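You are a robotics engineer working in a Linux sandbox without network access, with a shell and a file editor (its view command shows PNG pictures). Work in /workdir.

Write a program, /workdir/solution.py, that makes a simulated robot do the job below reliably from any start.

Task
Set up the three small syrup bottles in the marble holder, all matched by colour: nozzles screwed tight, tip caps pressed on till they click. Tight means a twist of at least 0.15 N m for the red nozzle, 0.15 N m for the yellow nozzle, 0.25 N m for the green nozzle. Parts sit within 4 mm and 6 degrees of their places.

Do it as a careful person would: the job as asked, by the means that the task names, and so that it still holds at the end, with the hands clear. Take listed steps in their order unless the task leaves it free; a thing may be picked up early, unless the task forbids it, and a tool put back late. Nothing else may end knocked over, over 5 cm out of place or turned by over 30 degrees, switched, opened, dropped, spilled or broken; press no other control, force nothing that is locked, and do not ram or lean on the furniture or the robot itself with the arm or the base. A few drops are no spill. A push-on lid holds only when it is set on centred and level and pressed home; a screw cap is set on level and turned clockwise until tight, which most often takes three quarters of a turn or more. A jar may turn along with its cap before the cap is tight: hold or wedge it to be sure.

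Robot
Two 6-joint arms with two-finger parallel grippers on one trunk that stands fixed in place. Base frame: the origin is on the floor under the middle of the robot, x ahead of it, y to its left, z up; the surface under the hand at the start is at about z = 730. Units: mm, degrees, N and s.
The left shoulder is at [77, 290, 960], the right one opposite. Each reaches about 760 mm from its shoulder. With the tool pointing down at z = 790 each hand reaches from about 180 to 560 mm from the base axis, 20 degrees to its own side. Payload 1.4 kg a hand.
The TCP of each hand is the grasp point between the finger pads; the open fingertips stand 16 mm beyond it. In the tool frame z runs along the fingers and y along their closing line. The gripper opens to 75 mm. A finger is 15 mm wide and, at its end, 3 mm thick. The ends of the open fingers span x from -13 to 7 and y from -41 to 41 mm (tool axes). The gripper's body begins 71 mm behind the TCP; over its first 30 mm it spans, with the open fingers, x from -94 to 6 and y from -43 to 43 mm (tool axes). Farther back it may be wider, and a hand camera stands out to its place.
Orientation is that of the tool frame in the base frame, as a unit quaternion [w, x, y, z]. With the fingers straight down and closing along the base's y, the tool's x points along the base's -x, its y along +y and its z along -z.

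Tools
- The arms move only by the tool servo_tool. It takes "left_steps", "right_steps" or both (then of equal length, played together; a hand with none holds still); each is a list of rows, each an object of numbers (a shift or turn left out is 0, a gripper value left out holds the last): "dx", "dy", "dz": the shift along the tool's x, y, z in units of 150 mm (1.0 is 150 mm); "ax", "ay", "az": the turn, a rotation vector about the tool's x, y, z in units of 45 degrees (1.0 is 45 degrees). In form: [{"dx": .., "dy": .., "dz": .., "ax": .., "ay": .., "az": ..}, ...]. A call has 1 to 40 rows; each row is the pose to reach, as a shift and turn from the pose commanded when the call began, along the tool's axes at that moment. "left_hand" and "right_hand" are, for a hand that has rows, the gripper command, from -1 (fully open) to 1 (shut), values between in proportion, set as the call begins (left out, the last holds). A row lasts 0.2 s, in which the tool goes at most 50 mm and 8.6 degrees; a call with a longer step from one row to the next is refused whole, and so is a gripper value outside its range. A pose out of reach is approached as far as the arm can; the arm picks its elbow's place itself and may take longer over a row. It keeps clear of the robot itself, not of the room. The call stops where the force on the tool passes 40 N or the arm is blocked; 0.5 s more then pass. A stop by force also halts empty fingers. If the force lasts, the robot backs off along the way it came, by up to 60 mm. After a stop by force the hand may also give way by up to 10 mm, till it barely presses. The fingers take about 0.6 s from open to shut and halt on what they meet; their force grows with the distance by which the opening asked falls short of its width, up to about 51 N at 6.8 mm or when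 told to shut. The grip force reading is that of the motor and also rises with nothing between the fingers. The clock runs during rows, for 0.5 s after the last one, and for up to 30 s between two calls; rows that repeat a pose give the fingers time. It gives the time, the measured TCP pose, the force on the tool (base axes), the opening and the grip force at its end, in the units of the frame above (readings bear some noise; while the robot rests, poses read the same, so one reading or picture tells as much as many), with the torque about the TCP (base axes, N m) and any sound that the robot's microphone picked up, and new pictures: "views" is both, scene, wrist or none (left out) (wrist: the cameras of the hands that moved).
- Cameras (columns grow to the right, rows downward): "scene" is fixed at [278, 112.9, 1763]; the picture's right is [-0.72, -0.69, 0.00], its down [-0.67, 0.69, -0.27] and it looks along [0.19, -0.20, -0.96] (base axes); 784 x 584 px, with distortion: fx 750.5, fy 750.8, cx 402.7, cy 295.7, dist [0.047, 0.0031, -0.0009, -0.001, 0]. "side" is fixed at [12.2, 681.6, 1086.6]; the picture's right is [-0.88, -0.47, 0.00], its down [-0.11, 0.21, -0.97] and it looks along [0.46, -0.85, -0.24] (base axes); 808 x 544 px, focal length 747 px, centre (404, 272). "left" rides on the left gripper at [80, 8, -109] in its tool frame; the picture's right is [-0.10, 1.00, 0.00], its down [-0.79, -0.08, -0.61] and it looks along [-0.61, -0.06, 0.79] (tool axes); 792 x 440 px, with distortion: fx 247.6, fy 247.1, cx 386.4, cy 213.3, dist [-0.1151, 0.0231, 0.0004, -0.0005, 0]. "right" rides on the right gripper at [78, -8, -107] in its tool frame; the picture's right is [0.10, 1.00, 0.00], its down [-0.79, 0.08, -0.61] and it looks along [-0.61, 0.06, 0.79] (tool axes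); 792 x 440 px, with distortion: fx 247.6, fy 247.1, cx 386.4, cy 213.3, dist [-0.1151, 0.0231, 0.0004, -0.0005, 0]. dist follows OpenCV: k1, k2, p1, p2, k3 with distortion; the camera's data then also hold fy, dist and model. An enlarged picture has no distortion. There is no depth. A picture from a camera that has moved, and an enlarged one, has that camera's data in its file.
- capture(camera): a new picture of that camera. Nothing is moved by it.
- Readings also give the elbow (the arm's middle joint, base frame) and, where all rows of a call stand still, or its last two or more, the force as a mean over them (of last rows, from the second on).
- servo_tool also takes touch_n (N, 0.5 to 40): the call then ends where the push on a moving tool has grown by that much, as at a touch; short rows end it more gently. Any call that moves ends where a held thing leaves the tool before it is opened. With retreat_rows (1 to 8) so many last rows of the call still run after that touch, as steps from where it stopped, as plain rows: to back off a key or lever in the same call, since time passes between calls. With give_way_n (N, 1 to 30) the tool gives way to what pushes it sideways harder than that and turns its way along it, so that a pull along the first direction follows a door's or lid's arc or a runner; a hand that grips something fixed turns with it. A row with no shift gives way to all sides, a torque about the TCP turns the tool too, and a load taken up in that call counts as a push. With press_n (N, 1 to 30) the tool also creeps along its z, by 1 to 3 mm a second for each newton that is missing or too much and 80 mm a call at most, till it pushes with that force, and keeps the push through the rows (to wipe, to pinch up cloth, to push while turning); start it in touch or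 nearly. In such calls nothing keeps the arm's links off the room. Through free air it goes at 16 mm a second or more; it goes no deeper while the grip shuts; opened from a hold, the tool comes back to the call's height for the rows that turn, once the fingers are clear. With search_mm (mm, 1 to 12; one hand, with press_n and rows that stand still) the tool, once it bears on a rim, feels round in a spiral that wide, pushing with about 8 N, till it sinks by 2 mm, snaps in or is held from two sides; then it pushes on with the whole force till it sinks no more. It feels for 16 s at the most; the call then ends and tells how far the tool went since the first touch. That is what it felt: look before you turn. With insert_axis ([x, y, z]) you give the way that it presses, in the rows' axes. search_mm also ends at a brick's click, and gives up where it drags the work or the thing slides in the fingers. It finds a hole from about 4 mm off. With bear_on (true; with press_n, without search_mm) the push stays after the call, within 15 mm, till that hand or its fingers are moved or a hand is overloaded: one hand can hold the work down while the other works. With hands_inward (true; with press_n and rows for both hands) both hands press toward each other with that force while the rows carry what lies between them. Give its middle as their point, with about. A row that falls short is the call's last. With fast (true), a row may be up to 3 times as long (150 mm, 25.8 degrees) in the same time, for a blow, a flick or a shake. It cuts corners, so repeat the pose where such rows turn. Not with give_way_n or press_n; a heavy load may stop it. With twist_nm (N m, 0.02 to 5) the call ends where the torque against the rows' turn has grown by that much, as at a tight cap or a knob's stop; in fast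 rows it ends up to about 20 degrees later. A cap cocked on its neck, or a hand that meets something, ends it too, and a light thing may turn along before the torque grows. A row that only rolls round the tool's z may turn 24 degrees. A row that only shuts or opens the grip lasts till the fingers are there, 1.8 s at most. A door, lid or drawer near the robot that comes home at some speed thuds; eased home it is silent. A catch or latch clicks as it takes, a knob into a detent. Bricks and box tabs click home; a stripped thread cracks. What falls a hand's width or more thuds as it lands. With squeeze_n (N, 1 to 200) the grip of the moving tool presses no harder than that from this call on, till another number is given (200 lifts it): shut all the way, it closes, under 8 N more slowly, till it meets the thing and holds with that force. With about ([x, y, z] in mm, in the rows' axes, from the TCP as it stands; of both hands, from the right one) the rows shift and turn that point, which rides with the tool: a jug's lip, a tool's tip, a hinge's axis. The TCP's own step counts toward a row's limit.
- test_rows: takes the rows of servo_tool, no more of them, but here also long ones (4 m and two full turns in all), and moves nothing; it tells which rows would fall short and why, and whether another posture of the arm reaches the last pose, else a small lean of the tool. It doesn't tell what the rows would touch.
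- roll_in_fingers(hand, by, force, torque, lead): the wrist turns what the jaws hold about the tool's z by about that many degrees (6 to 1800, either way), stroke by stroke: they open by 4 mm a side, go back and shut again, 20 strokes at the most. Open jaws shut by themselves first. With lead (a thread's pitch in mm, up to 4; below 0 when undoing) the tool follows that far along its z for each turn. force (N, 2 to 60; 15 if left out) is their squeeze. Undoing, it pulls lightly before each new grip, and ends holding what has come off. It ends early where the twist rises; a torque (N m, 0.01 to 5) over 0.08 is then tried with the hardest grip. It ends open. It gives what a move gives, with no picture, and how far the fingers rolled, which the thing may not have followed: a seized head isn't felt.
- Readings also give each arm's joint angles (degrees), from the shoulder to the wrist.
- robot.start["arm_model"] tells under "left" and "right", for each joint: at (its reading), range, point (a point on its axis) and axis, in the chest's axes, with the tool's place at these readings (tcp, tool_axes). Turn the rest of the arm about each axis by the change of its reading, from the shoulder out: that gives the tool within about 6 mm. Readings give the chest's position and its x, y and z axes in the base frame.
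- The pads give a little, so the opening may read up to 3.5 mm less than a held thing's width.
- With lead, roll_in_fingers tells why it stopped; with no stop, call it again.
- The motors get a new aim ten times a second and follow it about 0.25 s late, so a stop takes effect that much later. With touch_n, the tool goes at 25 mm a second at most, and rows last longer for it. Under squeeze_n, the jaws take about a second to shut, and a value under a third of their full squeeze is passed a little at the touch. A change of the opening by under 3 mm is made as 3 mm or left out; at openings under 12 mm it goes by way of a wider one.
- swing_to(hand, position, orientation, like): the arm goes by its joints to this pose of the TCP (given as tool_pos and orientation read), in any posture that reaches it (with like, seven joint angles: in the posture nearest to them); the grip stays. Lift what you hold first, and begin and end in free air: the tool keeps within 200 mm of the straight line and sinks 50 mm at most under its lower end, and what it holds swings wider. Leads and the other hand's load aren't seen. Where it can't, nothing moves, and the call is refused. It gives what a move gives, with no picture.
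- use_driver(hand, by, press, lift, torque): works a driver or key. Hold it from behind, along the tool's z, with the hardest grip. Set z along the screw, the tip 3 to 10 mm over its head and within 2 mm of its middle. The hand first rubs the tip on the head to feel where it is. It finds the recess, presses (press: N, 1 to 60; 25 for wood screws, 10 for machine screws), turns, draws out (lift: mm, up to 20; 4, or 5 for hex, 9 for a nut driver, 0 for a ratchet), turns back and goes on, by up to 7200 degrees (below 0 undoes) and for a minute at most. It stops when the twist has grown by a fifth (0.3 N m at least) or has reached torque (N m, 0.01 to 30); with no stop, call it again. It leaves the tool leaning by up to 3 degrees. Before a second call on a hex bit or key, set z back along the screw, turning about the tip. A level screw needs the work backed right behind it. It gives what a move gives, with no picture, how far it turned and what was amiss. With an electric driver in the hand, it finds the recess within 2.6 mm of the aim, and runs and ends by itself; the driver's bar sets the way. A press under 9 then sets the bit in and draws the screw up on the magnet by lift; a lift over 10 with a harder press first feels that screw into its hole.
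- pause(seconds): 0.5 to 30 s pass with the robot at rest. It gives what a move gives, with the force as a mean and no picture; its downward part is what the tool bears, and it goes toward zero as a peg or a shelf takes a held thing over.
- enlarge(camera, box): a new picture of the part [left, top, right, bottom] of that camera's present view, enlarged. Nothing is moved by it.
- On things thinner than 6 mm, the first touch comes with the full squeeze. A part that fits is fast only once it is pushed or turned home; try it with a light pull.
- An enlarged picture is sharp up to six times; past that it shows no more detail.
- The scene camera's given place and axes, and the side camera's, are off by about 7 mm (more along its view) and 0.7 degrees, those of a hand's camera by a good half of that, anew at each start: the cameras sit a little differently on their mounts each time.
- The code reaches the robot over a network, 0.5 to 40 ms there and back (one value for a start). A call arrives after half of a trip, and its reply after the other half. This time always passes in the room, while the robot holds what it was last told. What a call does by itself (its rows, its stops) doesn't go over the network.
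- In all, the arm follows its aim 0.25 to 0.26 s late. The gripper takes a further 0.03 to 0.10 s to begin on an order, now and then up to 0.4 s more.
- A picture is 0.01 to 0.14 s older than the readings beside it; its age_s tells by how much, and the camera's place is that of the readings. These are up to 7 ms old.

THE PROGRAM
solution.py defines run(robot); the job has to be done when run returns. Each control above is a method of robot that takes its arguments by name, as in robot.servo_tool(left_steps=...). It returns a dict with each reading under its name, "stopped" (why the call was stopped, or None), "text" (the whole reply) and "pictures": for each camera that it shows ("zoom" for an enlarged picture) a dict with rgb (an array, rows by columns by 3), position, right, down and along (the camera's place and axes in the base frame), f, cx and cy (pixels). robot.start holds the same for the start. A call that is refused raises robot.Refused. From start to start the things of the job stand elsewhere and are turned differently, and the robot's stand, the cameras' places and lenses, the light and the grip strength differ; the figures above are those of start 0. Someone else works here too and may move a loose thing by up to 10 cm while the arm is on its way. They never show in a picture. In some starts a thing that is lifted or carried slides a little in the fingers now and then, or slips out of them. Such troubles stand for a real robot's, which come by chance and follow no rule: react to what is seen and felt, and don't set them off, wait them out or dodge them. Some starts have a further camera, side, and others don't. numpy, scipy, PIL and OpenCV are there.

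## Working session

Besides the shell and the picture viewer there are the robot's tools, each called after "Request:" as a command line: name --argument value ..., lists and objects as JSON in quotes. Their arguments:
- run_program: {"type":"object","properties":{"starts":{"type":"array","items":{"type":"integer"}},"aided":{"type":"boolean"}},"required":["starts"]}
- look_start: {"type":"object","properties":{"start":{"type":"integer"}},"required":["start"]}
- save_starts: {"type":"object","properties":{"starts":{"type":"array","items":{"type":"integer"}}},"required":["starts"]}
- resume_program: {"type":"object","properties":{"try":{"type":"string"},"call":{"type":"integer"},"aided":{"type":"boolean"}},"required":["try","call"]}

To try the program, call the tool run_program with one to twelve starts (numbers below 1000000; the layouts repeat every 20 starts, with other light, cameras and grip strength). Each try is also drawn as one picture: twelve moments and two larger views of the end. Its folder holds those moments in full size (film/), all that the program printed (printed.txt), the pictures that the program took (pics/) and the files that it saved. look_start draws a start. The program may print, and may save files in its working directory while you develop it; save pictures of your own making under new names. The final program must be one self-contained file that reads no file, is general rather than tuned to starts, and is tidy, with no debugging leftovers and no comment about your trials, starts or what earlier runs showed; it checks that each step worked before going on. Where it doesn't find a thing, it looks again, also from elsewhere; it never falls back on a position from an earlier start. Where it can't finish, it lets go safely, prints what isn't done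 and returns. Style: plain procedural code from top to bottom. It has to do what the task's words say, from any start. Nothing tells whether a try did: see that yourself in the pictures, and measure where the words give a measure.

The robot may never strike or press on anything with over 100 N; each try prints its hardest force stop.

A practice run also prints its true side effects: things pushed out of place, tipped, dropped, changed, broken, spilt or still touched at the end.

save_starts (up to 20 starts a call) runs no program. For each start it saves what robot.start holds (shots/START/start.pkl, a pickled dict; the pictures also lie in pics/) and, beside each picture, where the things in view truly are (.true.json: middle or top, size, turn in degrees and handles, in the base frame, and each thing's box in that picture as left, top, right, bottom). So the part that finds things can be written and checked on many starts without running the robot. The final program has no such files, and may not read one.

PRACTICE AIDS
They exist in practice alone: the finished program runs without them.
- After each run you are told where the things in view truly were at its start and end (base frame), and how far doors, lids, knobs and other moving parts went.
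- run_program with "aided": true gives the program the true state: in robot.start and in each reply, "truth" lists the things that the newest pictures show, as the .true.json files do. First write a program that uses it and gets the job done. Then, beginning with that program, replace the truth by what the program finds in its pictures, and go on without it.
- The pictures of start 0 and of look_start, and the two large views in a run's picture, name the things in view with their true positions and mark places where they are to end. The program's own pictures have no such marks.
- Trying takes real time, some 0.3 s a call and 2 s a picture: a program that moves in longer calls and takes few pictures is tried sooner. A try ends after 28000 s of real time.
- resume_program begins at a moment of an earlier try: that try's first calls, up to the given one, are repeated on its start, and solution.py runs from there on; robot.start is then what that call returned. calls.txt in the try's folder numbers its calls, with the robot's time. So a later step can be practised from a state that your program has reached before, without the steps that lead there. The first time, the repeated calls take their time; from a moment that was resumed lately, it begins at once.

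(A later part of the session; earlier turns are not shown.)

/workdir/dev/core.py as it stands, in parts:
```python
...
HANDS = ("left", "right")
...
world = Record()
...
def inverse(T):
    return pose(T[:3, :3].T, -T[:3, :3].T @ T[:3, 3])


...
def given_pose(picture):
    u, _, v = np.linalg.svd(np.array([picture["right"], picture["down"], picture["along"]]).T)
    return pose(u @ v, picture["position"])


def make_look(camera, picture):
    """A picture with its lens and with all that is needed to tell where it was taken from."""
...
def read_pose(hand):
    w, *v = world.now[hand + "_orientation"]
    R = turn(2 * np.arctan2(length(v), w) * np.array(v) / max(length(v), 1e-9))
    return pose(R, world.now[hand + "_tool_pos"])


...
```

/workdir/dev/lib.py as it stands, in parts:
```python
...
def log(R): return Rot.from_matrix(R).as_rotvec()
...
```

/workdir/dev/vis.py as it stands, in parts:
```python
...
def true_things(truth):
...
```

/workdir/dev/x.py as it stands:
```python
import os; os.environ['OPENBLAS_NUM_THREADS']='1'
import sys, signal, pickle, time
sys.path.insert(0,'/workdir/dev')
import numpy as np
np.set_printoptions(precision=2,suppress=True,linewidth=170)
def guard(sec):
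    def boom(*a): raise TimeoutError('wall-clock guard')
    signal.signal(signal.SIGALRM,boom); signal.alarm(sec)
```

Request:
run_program --starts '[0,1,2,3,4,5,6,7,12,13,17,18]' --aided true

```text
start 0: the program ran to its end; ended at 78 s after 47 calls; force stops 0; side effects: none; picture: runs/008_start0/film.png
truly, at the start (base frame, mm): syrup holder middle [516.0, 60.0, 748.0], turned 32.0 degrees; small hibiscus syrup bottle middle [348.0, 172.0, 790.0], turned -35.0 degrees; small tea syrup bottle middle [416.0, 265.0, 790.0], turned -103.0 degrees; small mint syrup bottle middle [537.0, 222.0, 790.0], turned -72.0 degrees; red nozzle middle [576.0, -260.0, 749.0], turned -46.0 degrees; red tip cap middle [484.0, -183.0, 737.0], turned -21.0 degrees; yellow nozzle middle [331.0, -96.0, 749.0], turned -42.0 degrees; yellow tip cap middle [565.0, -159.0, 737.0], turned -176.0 degrees; green nozzle middle [398.0, -132.0, 749.0], turned 95.0 degrees; green tip cap middle [457.0, -78.0, 737.0], turned 5.0 degrees; infuser basket middle [324.0, -485.0, 757.0], turned -90.0 degrees; little teapot middle [367.0, -580.0, 771.0], turned 0.0 degrees; little cup middle [377.0, -405.0, 755.0], turned -90.0 degrees; little teapot lid middle [427.0, -485.0, 746.0], turned -90.0 degrees; timer pillar middle [384.0, 385.0, 787.0], turned -90.0 degrees; thumb nut middle [312.0, 395.0, 738.0], turned -90.0 degrees
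truly, at the end (base frame, mm): syrup holder middle [516.0, 60.0, 748.0], turned 32.0 degrees; small hibiscus syrup bottle middle [348.0, 172.0, 790.0], turned -35.0 degrees; small tea syrup bottle middle [416.0, 265.0, 790.0], turned -103.0 degrees; small mint syrup bottle middle [537.0, 222.0, 790.0], turned -72.0 degrees; red nozzle middle [576.0, -260.0, 749.0], turned -46.0 degrees; red tip cap middle [484.0, -183.0, 737.0], turned -21.0 degrees; yellow nozzle middle [331.0, -96.0, 749.0], turned -42.0 degrees; yellow tip cap middle [565.0, -159.0, 737.0], turned -176.0 degrees; green nozzle middle [398.0, -132.0, 749.0], turned 95.0 degrees; green tip cap middle [457.0, -78.0, 737.0], turned 5.0 degrees; infuser basket middle [324.0, -485.0, 757.0], turned -90.0 degrees; timer pillar middle [384.0, 385.0, 787.0], turned -90.0 degrees; little teapot middle [367.0, -580.0, 771.0], turned 0.0 degrees; little cup middle [377.0, -405.0, 755.0], turned -90.0 degrees; peg board middle [384.0, 420.0, 747.0], turned -90.0 degrees; little teapot lid middle [427.0, -485.0, 746.0], turned -90.0 degrees
None
None
None [-0.15 -0.47 -0.41  0.62 -0.17  0.56]
None [-0.2  -0.25  0.12 -0.05 -0.03 -0.27]
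None [-0.25 -0.44  0.23 -0.4   0.19 -0.13]
None [ 0.14 -0.42  0.47 -0.7  -0.28 -0.49]
None [-0.17  0.03 -0.35  0.3  -0.1   0.04]
None [ 0.16 -0.24  0.32 -0.09  0.4   0.68]
None [ 0.01 -0.08 -0.09  0.07  0.01  0.6 ]
None [-0.07  0.14 -0.37  0.27  0.17 -0.16]
None [ 0.13 -0.05  0.32 -0.2  -0.44 -0.01]
None [-0.08 -0.23  0.06 -0.03  0.02 -0.06]

start 1: the program ran to its end; ended at 82 s after 48 calls; force stops 0; side effects: none; picture: runs/008_start1/film.png
truly, at the start (base frame, mm): syrup holder middle [553.0, -55.0, 748.0], turned -88.0 degrees; small hibiscus syrup bottle middle [402.0, 140.0, 790.0], turned 61.0 degrees; small tea syrup bottle middle [370.0, 238.0, 790.0], turned -120.0 degrees; small mint syrup bottle middle [514.0, 170.0, 790.0], turned 103.0 degrees; red nozzle middle [459.0, -244.0, 749.0], turned 132.0 degrees; red tip cap middle [441.0, -317.0, 737.0], turned -92.0 degrees; yellow nozzle middle [315.0, -224.0, 749.0], turned 0.0 degrees; yellow tip cap middle [400.0, -235.0, 737.0], turned 127.0 degrees; green nozzle middle [448.0, -132.0, 749.0], turned -97.0 degrees; green tip cap middle [462.0, -190.0, 740.0], turned -97.0 degrees; little cup middle [377.0, -455.0, 755.0], turned -90.0 degrees; timer pillar middle [384.0, 335.0, 787.0], turned -90.0 degrees; thumb nut middle [312.0, 345.0, 738.0], turned -90.0 degrees; infuser basket middle [324.0, -535.0, 757.0], turned -90.0 degrees; little teapot lid middle [427.0, -535.0, 746.0], turned -90.0 degrees; peg board middle [384.0, 370.0, 747.0], turned -90.0 degrees
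truly, at the end (base frame, mm): syrup holder middle [553.0, -55.0, 748.0], turned -88.0 degrees; small hibiscus syrup bottle middle [402.0, 140.0, 790.0], turned 61.0 degrees; small tea syrup bottle middle [370.0, 238.0, 790.0], turned -120.0 degrees; small mint syrup bottle middle [514.0, 170.0, 790.0], turned 103.0 degrees; red nozzle middle [459.0, -244.0, 749.0], turned 132.0 degrees; red tip cap middle [441.0, -317.0, 737.0], turned -92.0 degrees; yellow nozzle middle [315.0, -224.0, 749.0], turned 0.0 degrees; yellow tip cap middle [400.0, -235.0, 737.0], turned 127.0 degrees; green nozzle middle [448.0, -132.0, 749.0], turned -97.0 degrees; green tip cap middle [462.0, -190.0, 740.0], turned -97.0 degrees; timer pillar middle [384.0, 405.0, 787.0], turned -90.0 degrees; infuser basket middle [324.0, -535.0, 757.0], turned -90.0 degrees; little cup middle [377.0, -455.0, 755.0], turned -90.0 degrees; timer pillar middle [384.0, 335.0, 787.0], turned -90.0 degrees; thumb nut middle [312.0, 345.0, 738.0], turned -90.0 degrees; little teapot middle [367.0, -630.0, 771.0], turned 0.0 degrees
None
None
None [-0.87 -0.92 -0.04  0.97  0.16 -0.2 ]
None [ 0.41  0.27 -0.26  0.03  0.06  0.65]
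None [-0.04  0.27 -0.48  0.26 -0.13  0.14]
None [ 0.22 -0.04 -0.04  0.02 -0.23 -0.16]
None [-0.22  0.23 -0.    0.36 -0.01 -0.26]
None [0.   0.22 0.05 0.13 0.19 0.12]
None [ 0.1  -0.08 -0.03  0.44 -0.24 -0.1 ]
None [ 0.   -0.27  0.25 -0.18  0.25 -0.33]
None [ 0.16 -0.61  0.51 -0.61 -0.34 -0.25]
None [ 0.12 -0.07  0.26 -0.43 -0.07  0.23]

start 2: the program ran to its end; ended at 77 s after 47 calls; force stops 0; side effects: none; picture: runs/008_start2/film.png
truly, at the start (base frame, mm): syrup holder middle [565.0, 0.0, 748.0], turned 95.0 degrees; small hibiscus syrup bottle middle [426.0, 118.0, 790.0], turned 60.0 degrees; small tea syrup bottle middle [526.0, 290.0, 790.0], turned -151.0 degrees; small mint syrup bottle middle [592.0, 169.0, 790.0], turned 98.0 degrees; red nozzle middle [423.0, -166.0, 749.0], turned 61.0 degrees; red tip cap middle [312.0, -287.0, 737.0], turned 177.0 degrees; yellow nozzle middle [378.0, -274.0, 749.0], turned -163.0 degrees; yellow tip cap middle [636.0, -243.0, 737.0], turned -83.0 degrees; green nozzle middle [458.0, -235.0, 749.0], turned -47.0 degrees; green tip cap middle [587.0, -197.0, 737.0], turned -28.0 degrees; timer pillar middle [384.0, 405.0, 787.0], turned -90.0 degrees; timer pillar middle [384.0, 335.0, 787.0], turned -90.0 degrees; thumb nut middle [312.0, 420.0, 738.0], turned -90.0 degrees; thumb nut middle [312.0, 345.0, 738.0], turned -90.0 degrees; peg board middle [384.0, 370.0, 747.0], turned -90.0 degrees; little cup middle [377.0, -455.0, 755.0], turned -90.0 degrees
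truly, at the end (base frame, mm): syrup holder middle [565.0, 0.0, 748.0], turned 95.0 degrees; small hibiscus syrup bottle middle [426.0, 118.0, 790.0], turned 60.0 degrees; small tea syrup bottle middle [526.0, 290.0, 790.0], turned -151.0 degrees; small mint syrup bottle middle [592.0, 169.0, 790.0], turned 98.0 degrees; red nozzle middle [423.0, -166.0, 749.0], turned 61.0 degrees; red tip cap middle [312.0, -287.0, 737.0], turned 177.0 degrees; yellow nozzle middle [378.0, -274.0, 749.0], turned -163.0 degrees; yellow tip cap middle [636.0, -243.0, 737.0], turned -83.0 degrees; green nozzle middle [458.0, -235.0, 749.0], turned -47.0 degrees; green tip cap middle [587.0, -197.0, 737.0], turned -28.0 degrees; timer pillar middle [384.0, 405.0, 787.0], turned -90.0 degrees; thumb nut middle [312.0, 420.0, 738.0], turned -90.0 degrees; infuser basket middle [324.0, -535.0, 757.0], turned -90.0 degrees; little cup middle [377.0, -455.0, 755.0], turned -90.0 degrees; timer pillar middle [384.0, 335.0, 787.0], turned -90.0 degrees; thumb nut middle [312.0, 345.0, 738.0], turned -90.0 degrees
None
None
None [-0.13 -0.42  0.72 -0.33  0.06 -0.08]
None [ 0.06  0.18 -0.15  0.26  0.16  0.37]
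None [-0.15 -0.08  0.11  0.01 -0.13  0.26]
None [ 0.18 -0.43  0.53 -0.7  -0.37 -0.55]
None [-0.35  0.24 -0.27  0.37 -0.23 -0.28]
None [-0.01 -0.47  0.    0.11  0.15  0.34]
None [-0.15 -0.11  0.15 -0.11  0.03 -0.31]
None [-0.1  -0.22  0.51 -0.4   0.19  0.03]
None [ 0.34  0.16 -0.18  0.24 -0.24 -0.13]
None [-0.11  0.37 -0.11 -0.1  -0.02  0.23]

start 3: the program ran to its end; ended at 75 s after 47 calls; force stops 0; side effects: none; picture: runs/008_start3/film.png
truly, at the start (base frame, mm): syrup holder middle [601.0, 67.0, 748.0], turned 91.0 degrees; small hibiscus syrup bottle middle [442.0, 158.0, 790.0], turned 87.0 degrees; small tea syrup bottle middle [488.0, 271.0, 790.0], turned -112.0 degrees; small mint syrup bottle middle [513.0, 167.0, 790.0], turned -4.0 degrees; red nozzle middle [501.0, -168.0, 749.0], turned 46.0 degrees; red tip cap middle [392.0, -172.0, 737.0], turned -161.0 degrees; yellow nozzle middle [493.0, 25.0, 749.0], turned -167.0 degrees; yellow tip cap middle [533.0, -81.0, 737.0], turned 39.0 degrees; green nozzle middle [474.0, -60.0, 749.0], turned -15.0 degrees; green tip cap middle [732.0, -109.0, 737.0], turned -2.0 degrees; little teapot middle [417.0, -530.0, 771.0], turned 0.0 degrees; infuser basket middle [374.0, -435.0, 757.0], turned -90.0 degrees; little teapot lid middle [477.0, -435.0, 746.0], turned -90.0 degrees; little cup middle [427.0, -355.0, 755.0], turned -90.0 degrees; timer pillar middle [434.0, 505.0, 787.0], turned -90.0 degrees; timer pillar middle [434.0, 435.0, 787.0], turned -90.0 degrees
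truly, at the end (base frame, mm): syrup holder middle [601.0, 67.0, 748.0], turned 91.0 degrees; small hibiscus syrup bottle middle [442.0, 158.0, 790.0], turned 87.0 degrees; small tea syrup bottle middle [488.0, 271.0, 790.0], turned -112.0 degrees; small mint syrup bottle middle [513.0, 167.0, 790.0], turned -4.0 degrees; red nozzle middle [501.0, -168.0, 749.0], turned 46.0 degrees; red tip cap middle [392.0, -172.0, 737.0], turned -161.0 degrees; yellow nozzle middle [493.0, 25.0, 749.0], turned -167.0 degrees; yellow tip cap middle [533.0, -81.0, 737.0], turned 39.0 degrees; green nozzle middle [474.0, -60.0, 749.0], turned -15.0 degrees; green tip cap middle [732.0, -109.0, 737.0], turned -2.0 degrees; thumb nut middle [362.0, 445.0, 738.0], turned -90.0 degrees; timer pillar middle [434.0, 435.0, 787.0], turned -90.0 degrees; infuser basket middle [374.0, -435.0, 757.0], turned -90.0 degrees; thumb nut middle [362.0, 520.0, 738.0], turned -90.0 degrees; timer pillar middle [434.0, 505.0, 787.0], turned -90.0 degrees; little teapot middle [417.0, -530.0, 771.0], turned 0.0 degrees
None
None
None [-0.08 -0.52  0.18  0.32 -0.17  0.59]
None [ 0.28  0.4  -0.21  0.49  0.17  0.17]
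None [ 0.05 -0.08  0.39 -0.34  0.12  0.08]
None [ 0.11 -0.11 -0.3   0.33 -0.24 -0.17]
None [ 0.28 -0.09 -0.04 -0.21 -0.13  0.49]
None [-0.38  0.22 -0.27  0.74 -0.06 -0.16]
None [0.12 0.11 0.19 0.03 0.17 0.43]
None [ 0.03 -0.21  0.89 -0.73 -0.22 -0.13]
None [ 0.33 -0.24  0.07  0.04 -0.04 -0.07]
None [ 0.06  0.13 -0.09 -0.17 -0.08 -0.05]

start 4: the program ran to its end; ended at 82 s after 48 calls; force stops 0; side effects: none; picture: runs/008_start4/film.png
truly, at the start (base frame, mm): syrup holder middle [636.0, 55.0, 748.0], turned 71.0 degrees; small hibiscus syrup bottle middle [364.0, 140.0, 790.0], turned -13.0 degrees; small tea syrup bottle middle [528.0, 357.0, 790.0], turned -106.0 degrees; small mint syrup bottle middle [476.0, 225.0, 790.0], turned -106.0 degrees; red nozzle middle [528.0, -186.0, 749.0], turned 133.0 degrees; red tip cap middle [444.0, -62.0, 737.0], turned -154.0 degrees; yellow nozzle middle [518.0, 18.0, 749.0], turned -101.0 degrees; yellow tip cap middle [731.0, -181.0, 737.0], turned 103.0 degrees; green nozzle middle [394.0, 28.0, 749.0], turned -107.0 degrees; green tip cap middle [660.0, -100.0, 737.0], turned 46.0 degrees; timer pillar middle [434.0, 435.0, 787.0], turned -90.0 degrees; thumb nut middle [362.0, 445.0, 738.0], turned -90.0 degrees; little cup middle [427.0, -355.0, 755.0], turned -90.0 degrees; peg board middle [434.0, 470.0, 747.0], turned -90.0 degrees; timer pillar middle [434.0, 505.0, 787.0], turned -90.0 degrees; thumb nut middle [362.0, 520.0, 738.0], turned -90.0 degrees
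truly, at the end (base frame, mm): syrup holder middle [636.0, 55.0, 748.0], turned 71.0 degrees; small hibiscus syrup bottle middle [364.0, 140.0, 790.0], turned -13.0 degrees; small tea syrup bottle middle [528.0, 357.0, 790.0], turned -106.0 degrees; small mint syrup bottle middle [476.0, 225.0, 790.0], turned -106.0 degrees; red nozzle middle [528.0, -186.0, 749.0], turned 133.0 degrees; red tip cap middle [444.0, -62.0, 737.0], turned -154.0 degrees; yellow nozzle middle [518.0, 18.0, 749.0], turned -101.0 degrees; yellow tip cap middle [731.0, -181.0, 737.0], turned 103.0 degrees; green nozzle middle [394.0, 28.0, 749.0], turned -107.0 degrees; green tip cap middle [660.0, -100.0, 737.0], turned 46.0 degrees; infuser basket middle [374.0, -435.0, 757.0], turned -90.0 degrees; thumb nut middle [362.0, 445.0, 738.0], turned -90.0 degrees; timer pillar middle [434.0, 435.0, 787.0], turned -90.0 degrees; timer pillar middle [434.0, 505.0, 787.0], turned -90.0 degrees; thumb nut middle [362.0, 520.0, 738.0], turned -90.0 degrees; little teapot middle [417.0, -530.0, 771.0], turned 0.0 degrees
None
None
None [-0.29 -0.71  0.5  -0.19  0.29  0.16]
None [-0.06 -0.35  0.43 -0.22 -0.28 -0.24]
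None [-0.09 -0.16  0.14 -0.33  0.29  0.03]
None [ 0.34 -0.18  0.28 -0.53 -0.32 -0.36]
None [ 0.16  0.3  -0.35  0.28 -0.13  0.12]
None [-0.05 -0.67  0.22 -0.09 -0.01  0.05]
None [ 0.04 -0.07  0.14 -0.06  0.07 -0.22]
None [ 0.11  0.11 -0.06 -0.1  -0.05 -0.07]
None [ 0.17 -0.54  0.68 -0.84 -0.34 -0.24]
None [ 0.03 -0.11 -0.08  0.07  0.03  0.13]

start 5: the program ran to its end; ended at 82 s after 48 calls; force stops 0; side effects: none; picture: runs/008_start5/film.png
truly, at the start (base frame, mm): syrup holder middle [639.0, -3.0, 748.0], turned -105.0 degrees; small hibiscus syrup bottle middle [444.0, 160.0, 790.0], turned 31.0 degrees; small tea syrup bottle middle [434.0, 260.0, 790.0], turned 36.0 degrees; small mint syrup bottle middle [574.0, 170.0, 790.0], turned -24.0 degrees; red nozzle middle [501.0, -313.0, 749.0], turned -119.0 degrees; red tip cap middle [431.0, -147.0, 737.0], turned 128.0 degrees; yellow nozzle middle [472.0, -88.0, 749.0], turned 111.0 degrees; yellow tip cap middle [621.0, -212.0, 737.0], turned -58.0 degrees; green nozzle middle [486.0, -229.0, 749.0], turned 71.0 degrees; green tip cap middle [685.0, -188.0, 737.0], turned -119.0 degrees; little cup middle [427.0, -455.0, 755.0], turned -90.0 degrees; timer pillar middle [434.0, 335.0, 787.0], turned -90.0 degrees; thumb nut middle [362.0, 345.0, 738.0], turned -90.0 degrees; infuser basket middle [374.0, -535.0, 757.0], turned -90.0 degrees; timer pillar middle [434.0, 405.0, 787.0], turned -90.0 degrees; peg board middle [434.0, 370.0, 747.0], turned -90.0 degrees
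truly, at the end (base frame, mm): syrup holder middle [639.0, -3.0, 748.0], turned -105.0 degrees; small hibiscus syrup bottle middle [444.0, 160.0, 790.0], turned 31.0 degrees; small tea syrup bottle middle [434.0, 260.0, 790.0], turned 36.0 degrees; small mint syrup bottle middle [574.0, 170.0, 790.0], turned -24.0 degrees; red nozzle middle [501.0, -313.0, 749.0], turned -119.0 degrees; red tip cap middle [431.0, -147.0, 737.0], turned 128.0 degrees; yellow nozzle middle [472.0, -88.0, 749.0], turned 111.0 degrees; yellow tip cap middle [621.0, -212.0, 737.0], turned -58.0 degrees; green nozzle middle [486.0, -229.0, 749.0], turned 71.0 degrees; green tip cap middle [685.0, -188.0, 737.0], turned -119.0 degrees; infuser basket middle [374.0, -535.0, 757.0], turned -90.0 degrees; thumb nut middle [362.0, 420.0, 738.0], turned -90.0 degrees; timer pillar middle [434.0, 405.0, 787.0], turned -90.0 degrees; little cup middle [427.0, -455.0, 755.0], turned -90.0 degrees; thumb nut middle [362.0, 345.0, 738.0], turned -90.0 degrees; timer pillar middle [434.0, 335.0, 787.0], turned -90.0 degrees
None
None
None [-0.09 -1.01  0.49  0.57  0.14  0.09]
None [ 0.01  0.19 -0.05 -0.18 -0.12 -0.16]
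None [-0.31 -0.31  0.12 -0.06 -0.43 -0.36]
None [ 0.23 -0.53  0.63 -0.47 -0.32  0.13]
None [-0.12 -0.29  0.18  0.03 -0.11 -0.32]
None [-0.24 -0.77  0.02  0.23 -0.36  0.27]
None [-0.39 -0.08  0.59 -0.64 -0.4  -0.44]
None [ 0.04 -0.08 -0.14  0.25 -0.13 -0.02]
None [ 0.16 -0.12  0.27 -0.53 -0.26 -0.42]
None [ 0.1  -0.16 -0.01 -0.16  0.17  0.1 ]

start 6: the program ran to its end; ended at 78 s after 48 calls; force stops 0; side effects: none; picture: runs/008_start6/film.png
truly, at the start (base frame, mm): syrup holder middle [508.0, 10.0, 748.0], turned -10.0 degrees; small hibiscus syrup bottle middle [348.0, 212.0, 790.0], turned 154.0 degrees; small tea syrup bottle middle [456.0, 365.0, 790.0], turned -108.0 degrees; small mint syrup bottle middle [480.0, 233.0, 790.0], turned -93.0 degrees; red nozzle middle [505.0, -231.0, 749.0], turned 93.0 degrees; red tip cap middle [398.0, -135.0, 737.0], turned -170.0 degrees; yellow nozzle middle [324.0, -137.0, 749.0], turned -170.0 degrees; yellow tip cap middle [461.0, -145.0, 737.0], turned 2.0 degrees; green nozzle middle [316.0, 13.0, 749.0], turned 151.0 degrees; green tip cap middle [591.0, -127.0, 737.0], turned 169.0 degrees; timer pillar middle [384.0, 455.0, 787.0], turned -90.0 degrees; timer pillar middle [384.0, 385.0, 787.0], turned -90.0 degrees; thumb nut middle [312.0, 470.0, 738.0], turned -90.0 degrees; thumb nut middle [312.0, 395.0, 738.0], turned -90.0 degrees; peg board middle [384.0, 420.0, 747.0], turned -90.0 degrees; timer base middle [452.0, 620.0, 793.0], turned -90.0 degrees
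truly, at the end (base frame, mm): syrup holder middle [508.0, 10.0, 748.0], turned -10.0 degrees; small hibiscus syrup bottle middle [348.0, 212.0, 790.0], turned 154.0 degrees; small tea syrup bottle middle [456.0, 365.0, 790.0], turned -108.0 degrees; small mint syrup bottle middle [480.0, 233.0, 790.0], turned -93.0 degrees; red nozzle middle [505.0, -231.0, 749.0], turned 93.0 degrees; red tip cap middle [398.0, -135.0, 737.0], turned -170.0 degrees; yellow nozzle middle [324.0, -137.0, 749.0], turned -170.0 degrees; yellow tip cap middle [461.0, -145.0, 737.0], turned 2.0 degrees; green nozzle middle [316.0, 13.0, 749.0], turned 151.0 degrees; green tip cap middle [591.0, -127.0, 737.0], turned 169.0 degrees; timer pillar middle [384.0, 455.0, 787.0], turned -90.0 degrees; infuser basket middle [324.0, -485.0, 757.0], turned -90.0 degrees; thumb nut middle [312.0, 470.0, 738.0], turned -90.0 degrees; timer pillar middle [384.0, 385.0, 787.0], turned -90.0 degrees; thumb nut middle [312.0, 395.0, 738.0], turned -90.0 degrees; little teapot middle [367.0, -580.0, 771.0], turned 0.0 degrees
None
None
None [ 0.    0.28 -0.38  0.44  0.24  0.49]
None [-0.01  0.23 -0.38  0.72 -0.14  0.49]
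None [-0.15  0.1  -0.08 -0.09 -0.42 -0.3 ]
None [ 0.2  -0.07 -0.1   0.14 -0.35 -0.32]
None [-0.09  0.25 -0.23  0.18  0.18 -0.08]
None [-0.06 -0.08 -0.42  0.66  0.11  0.32]
None [ 0.13 -0.29  0.34 -0.38 -0.09  0.02]
None [-0.03 -0.25 -0.05  0.11  0.26 -0.25]
None [ 0.03 -0.4   0.71 -0.64 -0.62 -0.43]
None [ 0.07 -0.03  0.13 -0.17 -0.14  0.04]

start 7: the program ran to its end; ended at 80 s after 48 calls; force stops 0; side effects: none; picture: runs/008_start7/film.png
truly, at the start (base frame, mm): syrup holder middle [538.0, 36.0, 748.0], turned -173.0 degrees; small hibiscus syrup bottle middle [362.0, 148.0, 790.0], turned 134.0 degrees; small tea syrup bottle middle [505.0, 343.0, 790.0], turned 30.0 degrees; small mint syrup bottle middle [513.0, 213.0, 790.0], turned 153.0 degrees; red nozzle middle [467.0, -198.0, 749.0], turned 45.0 degrees; red tip cap middle [392.0, -194.0, 737.0], turned 87.0 degrees; yellow nozzle middle [535.0, -177.0, 749.0], turned 175.0 degrees; yellow tip cap middle [607.0, -61.0, 737.0], turned 69.0 degrees; green nozzle middle [472.0, -94.0, 749.0], turned -75.0 degrees; green tip cap middle [681.0, -142.0, 737.0], turned -16.0 degrees; timer pillar middle [434.0, 435.0, 787.0], turned -90.0 degrees; timer pillar middle [434.0, 505.0, 787.0], turned -90.0 degrees; thumb nut middle [362.0, 445.0, 738.0], turned -90.0 degrees; thumb nut middle [362.0, 520.0, 738.0], turned -90.0 degrees; peg board middle [434.0, 470.0, 747.0], turned -90.0 degrees; little cup middle [427.0, -355.0, 755.0], turned -90.0 degrees
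truly, at the end (base frame, mm): syrup holder middle [538.0, 36.0, 748.0], turned -173.0 degrees; small hibiscus syrup bottle middle [362.0, 148.0, 790.0], turned 134.0 degrees; small tea syrup bottle middle [505.0, 343.0, 790.0], turned 30.0 degrees; small mint syrup bottle middle [513.0, 213.0, 790.0], turned 153.0 degrees; red nozzle middle [467.0, -198.0, 749.0], turned 45.0 degrees; red tip cap middle [392.0, -194.0, 737.0], turned 87.0 degrees; yellow nozzle middle [535.0, -177.0, 749.0], turned 175.0 degrees; yellow tip cap middle [607.0, -61.0, 737.0], turned 69.0 degrees; green nozzle middle [472.0, -94.0, 749.0], turned -75.0 degrees; green tip cap middle [681.0, -142.0, 737.0], turned -16.0 degrees; infuser basket middle [374.0, -435.0, 757.0], turned -90.0 degrees; thumb nut middle [362.0, 445.0, 738.0], turned -90.0 degrees; thumb nut middle [362.0, 520.0, 738.0], turned -90.0 degrees; timer pillar middle [434.0, 505.0, 787.0], turned -90.0 degrees; timer pillar middle [434.0, 435.0, 787.0], turned -90.0 degrees; little teapot middle [417.0, -530.0, 771.0], turned 0.0 degrees
None
None
None [-0.14 -0.06 -0.17  0.53  0.06  0.49]
None [-0.08  0.07 -0.06 -0.37  0.05 -0.44]
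None [-0.21  0.1  -0.08 -0.08 -0.1  -0.39]
None [ 0.29 -0.03 -0.16  0.19 -0.35 -0.22]
None [ 0.19  0.16 -0.06 -0.06 -0.13  0.12]
None [-0.21 -0.16 -0.32  0.58  0.31  0.31]
None [-0.2   0.02  0.49 -0.58  0.02 -0.24]
None [-0.12 -0.17 -0.   -0.01  0.15  0.48]
None [ 0.04 -0.29  0.28 -0.53 -0.57 -0.68]
None [ 0.08 -0.19  0.14 -0.07  0.09  0.34]

start 12: the program ran to its end; ended at 76 s after 47 calls; force stops 0; side effects: none; picture: runs/008_start12/film.png
truly, at the start (base frame, mm): syrup holder middle [550.0, 157.0, 748.0], turned -1.0 degrees; small hibiscus syrup bottle middle [389.0, 276.0, 790.0], turned 114.0 degrees; small tea syrup bottle middle [521.0, 423.0, 790.0], turned -107.0 degrees; small mint syrup bottle middle [609.0, 315.0, 790.0], turned 168.0 degrees; red nozzle middle [486.0, -100.0, 749.0], turned -174.0 degrees; red tip cap middle [391.0, -36.0, 737.0], turned -36.0 degrees; yellow nozzle middle [470.0, 44.0, 749.0], turned -45.0 degrees; yellow tip cap middle [625.0, -74.0, 737.0], turned -167.0 degrees; green nozzle middle [545.0, -12.0, 749.0], turned -174.0 degrees; green tip cap middle [548.0, -87.0, 740.0], turned -80.0 degrees; infuser basket middle [324.0, -435.0, 757.0], turned -90.0 degrees; little cup middle [377.0, -355.0, 755.0], turned -90.0 degrees; little teapot middle [367.0, -530.0, 771.0], turned 0.0 degrees; little teapot lid middle [427.0, -435.0, 746.0], turned -90.0 degrees; timer pillar middle [384.0, 435.0, 787.0], turned -90.0 degrees; thumb nut middle [312.0, 445.0, 738.0], turned -90.0 degrees
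truly, at the end (base frame, mm): syrup holder middle [550.0, 157.0, 748.0], turned -1.0 degrees; small hibiscus syrup bottle middle [389.0, 276.0, 790.0], turned 114.0 degrees; small tea syrup bottle middle [521.0, 423.0, 790.0], turned -107.0 degrees; small mint syrup bottle middle [609.0, 315.0, 790.0], turned 168.0 degrees; red nozzle middle [486.0, -100.0, 749.0], turned -174.0 degrees; red tip cap middle [391.0, -36.0, 737.0], turned -36.0 degrees; yellow nozzle middle [470.0, 44.0, 749.0], turned -45.0 degrees; yellow tip cap middle [625.0, -74.0, 737.0], turned -167.0 degrees; green nozzle middle [545.0, -12.0, 749.0], turned -174.0 degrees; green tip cap middle [548.0, -87.0, 740.0], turned -80.0 degrees; timer pillar middle [384.0, 505.0, 787.0], turned -90.0 degrees; infuser basket middle [324.0, -435.0, 757.0], turned -90.0 degrees; timer pillar middle [384.0, 435.0, 787.0], turned -90.0 degrees; little teapot middle [367.0, -530.0, 771.0], turned 0.0 degrees; thumb nut middle [312.0, 445.0, 738.0], turned -90.0 degrees; thumb nut middle [312.0, 520.0, 738.0], turned -90.0 degrees
None
None
None [ 0.19 -0.26  0.41  0.09  0.2   0.33]
None [-0.41 -0.32  0.06  0.33 -0.56 -0.38]
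None [ 0.04  0.22 -0.4   0.42  0.5  -0.07]
None [ 0.16 -0.21  0.63 -0.5  -0.25 -0.25]
None [ 0.09  0.17 -0.23 -0.17  0.07  0.13]
None [-0.76 -0.66  0.61 -0.01 -0.08 -0.09]
None [-0.2   0.13 -0.75  0.42 -0.17 -0.14]
None [-0.15 -0.03  0.17 -0.35  0.08 -0.35]
None [-0.11 -0.5   0.89 -0.85 -0.51 -0.7 ]
None [-0.01  0.16  0.21 -0.18 -0.02  0.06]

start 13: the program ran to its end; ended at 81 s after 48 calls; force stops 0; side effects: none; picture: runs/008_start13/film.png
truly, at the start (base frame, mm): syrup holder middle [629.0, -62.0, 748.0], turned -88.0 degrees; small hibiscus syrup bottle middle [383.0, 143.0, 790.0], turned 46.0 degrees; small tea syrup bottle middle [510.0, 235.0, 790.0], turned -171.0 degrees; small mint syrup bottle middle [489.0, -1.0, 790.0], turned -61.0 degrees; red nozzle middle [363.0, -341.0, 749.0], turned -146.0 degrees; red tip cap middle [361.0, -181.0, 737.0], turned -87.0 degrees; yellow nozzle middle [486.0, -274.0, 749.0], turned -82.0 degrees; yellow tip cap middle [460.0, -146.0, 737.0], turned 158.0 degrees; green nozzle middle [523.0, -77.0, 749.0], turned 147.0 degrees; green tip cap middle [646.0, -217.0, 737.0], turned 104.0 degrees; little cup middle [427.0, -455.0, 755.0], turned -90.0 degrees; timer pillar middle [434.0, 335.0, 787.0], turned -90.0 degrees; thumb nut middle [362.0, 345.0, 738.0], turned -90.0 degrees; infuser basket middle [374.0, -535.0, 757.0], turned -90.0 degrees; peg board middle [434.0, 370.0, 747.0], turned -90.0 degrees; timer pillar middle [434.0, 405.0, 787.0], turned -90.0 degrees
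truly, at the end (base frame, mm): syrup holder middle [629.0, -62.0, 748.0], turned -88.0 degrees; small hibiscus syrup bottle middle [383.0, 143.0, 790.0], turned 46.0 degrees; small tea syrup bottle middle [510.0, 235.0, 790.0], turned -171.0 degrees; small mint syrup bottle middle [489.0, -1.0, 790.0], turned -61.0 degrees; red nozzle middle [363.0, -341.0, 749.0], turned -146.0 degrees; red tip cap middle [361.0, -181.0, 737.0], turned -87.0 degrees; yellow nozzle middle [486.0, -274.0, 749.0], turned -82.0 degrees; yellow tip cap middle [460.0, -146.0, 737.0], turned 158.0 degrees; green nozzle middle [523.0, -77.0, 749.0], turned 147.0 degrees; green tip cap middle [646.0, -217.0, 737.0], turned 104.0 degrees; thumb nut middle [362.0, 420.0, 738.0], turned -90.0 degrees; infuser basket middle [374.0, -535.0, 757.0], turned -90.0 degrees; timer pillar middle [434.0, 405.0, 787.0], turned -90.0 degrees; thumb nut middle [362.0, 345.0, 738.0], turned -90.0 degrees; little cup middle [427.0, -455.0, 755.0], turned -90.0 degrees; timer pillar middle [434.0, 335.0, 787.0], turned -90.0 degrees
None
None
None [-0.16 -0.05 -0.03  0.13  0.14  0.13]
None [ 0.19  0.26 -0.1  -0.02 -0.04  0.33]
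None [-0.21 -0.19  0.26 -0.13 -0.1  -0.39]
None [ 0.17  0.38 -0.44  0.3  -0.5   0.04]
None [ 0.19  0.03 -0.12  0.15  0.3   0.1 ]
None [-0.32 -0.19 -0.32  0.11  0.03  0.16]
None [-0.06 -0.21  0.51 -0.16 -0.29 -0.16]
None [-0.1   0.06 -0.13  0.1   0.15 -0.3 ]
None [ 0.41 -0.43  0.32  0.07 -0.06  0.38]
None [-0.13 -0.12  0.05 -0.   -0.21 -0.  ]

start 17: the program ran to its end; ended at 78 s after 47 calls; force stops 0; side effects: none; picture: runs/008_start17/film.png
truly, at the start (base frame, mm): syrup holder middle [494.0, 108.0, 748.0], turned -22.0 degrees; small hibiscus syrup bottle middle [306.0, 333.0, 790.0], turned 155.0 degrees; small tea syrup bottle middle [517.0, 418.0, 790.0], turned -48.0 degrees; small mint syrup bottle middle [531.0, 325.0, 790.0], turned -99.0 degrees; red nozzle middle [478.0, -162.0, 749.0], turned 33.0 degrees; red tip cap middle [351.0, -185.0, 737.0], turned 3.0 degrees; yellow nozzle middle [395.0, -94.0, 749.0], turned 104.0 degrees; yellow tip cap middle [674.0, -67.0, 737.0], turned -63.0 degrees; green nozzle middle [606.0, -74.0, 749.0], turned -19.0 degrees; green tip cap middle [519.0, -4.0, 737.0], turned -111.0 degrees; infuser basket middle [324.0, -435.0, 757.0], turned -90.0 degrees; timer pillar middle [384.0, 435.0, 787.0], turned -90.0 degrees; little teapot middle [367.0, -530.0, 771.0], turned 0.0 degrees; little cup middle [377.0, -355.0, 755.0], turned -90.0 degrees; little teapot lid middle [427.0, -435.0, 746.0], turned -90.0 degrees; thumb nut middle [312.0, 445.0, 738.0], turned -90.0 degrees
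truly, at the end (base frame, mm): syrup holder middle [494.0, 108.0, 748.0], turned -22.0 degrees; small hibiscus syrup bottle middle [306.0, 333.0, 790.0], turned 155.0 degrees; small tea syrup bottle middle [517.0, 418.0, 790.0], turned -48.0 degrees; small mint syrup bottle middle [531.0, 325.0, 790.0], turned -99.0 degrees; red nozzle middle [478.0, -162.0, 749.0], turned 33.0 degrees; red tip cap middle [351.0, -185.0, 737.0], turned 3.0 degrees; yellow nozzle middle [395.0, -94.0, 749.0], turned 104.0 degrees; yellow tip cap middle [674.0, -67.0, 737.0], turned -63.0 degrees; green nozzle middle [606.0, -74.0, 749.0], turned -19.0 degrees; green tip cap middle [519.0, -4.0, 737.0], turned -111.0 degrees; timer pillar middle [384.0, 435.0, 787.0], turned -90.0 degrees; timer pillar middle [384.0, 505.0, 787.0], turned -90.0 degrees; thumb nut middle [312.0, 445.0, 738.0], turned -90.0 degrees; infuser basket middle [324.0, -435.0, 757.0], turned -90.0 degrees; little teapot middle [367.0, -530.0, 771.0], turned 0.0 degrees; thumb nut middle [312.0, 520.0, 738.0], turned -90.0 degrees
None
None
None [-0.06 -0.26 -0.06  0.17 -0.05  0.25]
None [-0.19  0.2  -0.53  0.82 -0.14  0.44]
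None [-0.11 -0.04  0.17 -0.03 -0.12 -0.62]
None [ 0.25 -0.3   0.06 -0.1  -0.27 -0.32]
None [-0.1   0.45 -0.58  0.62  0.15 -0.17]
None [-0.32 -0.51  0.08  0.76  0.11  0.19]
None [-0.22  0.1   0.16 -0.28 -0.09 -0.24]
None [ 0.02  0.12 -0.26  0.25 -0.09 -0.39]
None [ 0.4  -0.32  0.36 -0.51 -0.22 -0.31]
None [ 0.02 -0.44  0.09  0.1   0.28  0.1 ]

start 18: the program ran to its end; ended at 81 s after 48 calls; force stops 0; side effects: none; picture: runs/008_start18/film.png
truly, at the start (base frame, mm): syrup holder middle [611.0, 182.0, 748.0], turned 91.0 degrees; small hibiscus syrup bottle middle [367.0, 183.0, 790.0], turned 17.0 degrees; small tea syrup bottle middle [357.0, 304.0, 790.0], turned 97.0 degrees; small mint syrup bottle middle [490.0, 108.0, 790.0], turned -178.0 degrees; red nozzle middle [500.0, -52.0, 749.0], turned -106.0 degrees; red tip cap middle [397.0, -135.0, 737.0], turned -14.0 degrees; yellow nozzle middle [401.0, 1.0, 749.0], turned -143.0 degrees; yellow tip cap middle [610.0, -30.0, 737.0], turned -34.0 degrees; green nozzle middle [502.0, -138.0, 749.0], turned 86.0 degrees; green tip cap middle [596.0, 26.0, 737.0], turned -134.0 degrees; little cup middle [377.0, -305.0, 755.0], turned -90.0 degrees; timer pillar middle [384.0, 485.0, 787.0], turned -90.0 degrees; thumb nut middle [312.0, 495.0, 738.0], turned -90.0 degrees; infuser basket middle [324.0, -385.0, 757.0], turned -90.0 degrees; peg board middle [384.0, 520.0, 747.0], turned -90.0 degrees; timer pillar middle [384.0, 555.0, 787.0], turned -90.0 degrees
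truly, at the end (base frame, mm): syrup holder middle [611.0, 182.0, 748.0], turned 91.0 degrees; small hibiscus syrup bottle middle [367.0, 183.0, 790.0], turned 17.0 degrees; small tea syrup bottle middle [357.0, 304.0, 790.0], turned 97.0 degrees; small mint syrup bottle middle [490.0, 108.0, 790.0], turned -178.0 degrees; red nozzle middle [500.0, -52.0, 749.0], turned -106.0 degrees; red tip cap middle [397.0, -135.0, 737.0], turned -14.0 degrees; yellow nozzle middle [401.0, 1.0, 749.0], turned -143.0 degrees; yellow tip cap middle [610.0, -30.0, 737.0], turned -34.0 degrees; green nozzle middle [502.0, -138.0, 749.0], turned 86.0 degrees; green tip cap middle [596.0, 26.0, 737.0], turned -134.0 degrees; timer pillar middle [384.0, 485.0, 787.0], turned -90.0 degrees; little teapot middle [367.0, -480.0, 771.0], turned 0.0 degrees; thumb nut middle [312.0, 495.0, 738.0], turned -90.0 degrees; timer pillar middle [384.0, 555.0, 787.0], turned -90.0 degrees; infuser basket middle [324.0, -385.0, 757.0], turned -90.0 degrees; peg board middle [384.0, 520.0, 747.0], turned -90.0 degrees
None
None
None [-0.14 -0.58 -0.15  0.2  -0.08  0.34]
None [ 0.08 -0.11  0.23 -0.17 -0.25 -0.08]
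None [-0.37 -0.34  0.29 -0.16 -0.07  0.02]
None [ 0.13  0.06 -0.14 -0.06 -0.65 -0.4 ]
None [ 0.07  0.16  0.15 -0.09  0.09  0.07]
None [-0.38 -0.41  0.39  0.21 -0.12  0.04]
None [-0.18  0.02  0.46 -0.7  -0.45 -0.63]
None [-0.21  0.42 -0.29  0.    0.08 -0.04]
None [ 0.41 -0.18  0.08  0.02 -0.57 -0.  ]
None [ 0.16  0.03  0.07 -0.26  0.08  0.43]
```

```bash
ls /workdir/runs
```

```text
002_start0
003_start0
004_start0
005_start0
007_start0
007_start10
007_start5
008_start0
008_start1
008_start12
008_start13
008_start17
008_start18
008_start2
008_start3
008_start4
008_start5
008_start6
008_start7
```

```bash
cd /workdir/dev
cat > d8.py <<'E'
from x import *
import lib, vis, core
from core import *
STARTS=[0,1,2,3,4,5,6,7,12,13,17,18]
def load(k):
    st,L=pickle.load(open(f'../runs/008_start{k}/log.pkl','rb'))
    world.now=dict(st); world.wood={}; world.calibration={'left':np.zeros(18),'right':np.zeros(18),'scene':np.zeros(6)}
    world.mount={h:inverse(read_pose(h))@given_pose(st['pictures'][h]) for h in HANDS}
    world.things={}; world.hiding_margin=0.02
    out=[]
    for e in L:
        world.now.update(e['state']); out.append((e['pic'],dict(world.now),e['cam']))
    res={}
    for zoom in (0,1):
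        for i,(p,s,c) in enumerate(out):
            if ('dist' not in p and c!='scene')==zoom:
                world.now=s; res[i]=make_look(c,p)
    looks=[res[i] for i in range(len(out))]
    S=[l for i,l in enumerate(looks) if i in (1,2,3,7,8,9,10,11,15,16)]; Z=[l for i,l in enumerate(looks) if i in (4,5,6,12,13,14)]
    return st,looks[0],S,Z,vis.true_things(st['truth']),L
E
cat > t13.py <<'E'
from d8 import *
rows=[]
for k in (0,5,17,18):
    st,sc,S,Z,tr,L=load(k)
    print(k,[l.gap for l in Z],[l.f[0] for l in Z],world.wood)
    rows.append(np.hstack([cv2.resize(L[i]['pic']['rgb'],(396,220),interpolation=cv2.INTER_AREA) for i in (1,2,4,10,15)]))
cv2.imwrite('v.png',np.vstack(rows)[...,::-1])
E
timeout 100 python t13.py
```

```text
0 [75.0, 30.4, 0.0, 75.0, 30.1, 0.0] [np.float64(815.4), np.float64(815.4), np.float64(815.4), np.float64(800.0), np.float64(800.0), np.float64(800.0)] {'scene': array([168.32, 128.08,  85.38], dtype=float32), 'left': array([172.33, 133.62,  89.13], dtype=float32), 'right': array([168.12, 134.69,  90.  ], dtype=float32)}
5 [74.6, 30.4, 0.0, 74.9, 30.1, 0.0] [np.float64(821.6), np.float64(821.6), np.float64(821.6), np.float64(819.3), np.float64(819.3), np.float64(819.3)] {'scene': array([254.66, 254.64, 214.91], dtype=float32), 'left': array([168.52, 136.14,  96.75], dtype=float32), 'right': array([198.19, 162.69, 113.68], dtype=float32)}
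17 [75.0, 30.0, 0.0, 75.0, 30.0, 0.0] [np.float64(815.7), np.float64(815.7), np.float64(815.7), np.float64(822.3), np.float64(822.3), np.float64(822.3)] {'scene': array([176.07, 143.41,  98.36], dtype=float32), 'left': array([187.18, 148.11,  96.6 ], dtype=float32), 'right': array([222.1 , 130.37,  70.11], dtype=float32)}
18 [74.9, 29.5, 0.0, 74.9, 29.9, 0.0] [np.float64(815.4), np.float64(815.4), np.float64(815.4), np.float64(819.0), np.float64(819.0), np.float64(819.0)] {'scene': array([160.98, 129.93,  95.35], dtype=float32), 'left': array([178.18, 144.43, 109.22], dtype=float32), 'right': array([189.16, 149.62, 105.69], dtype=float32)}
```

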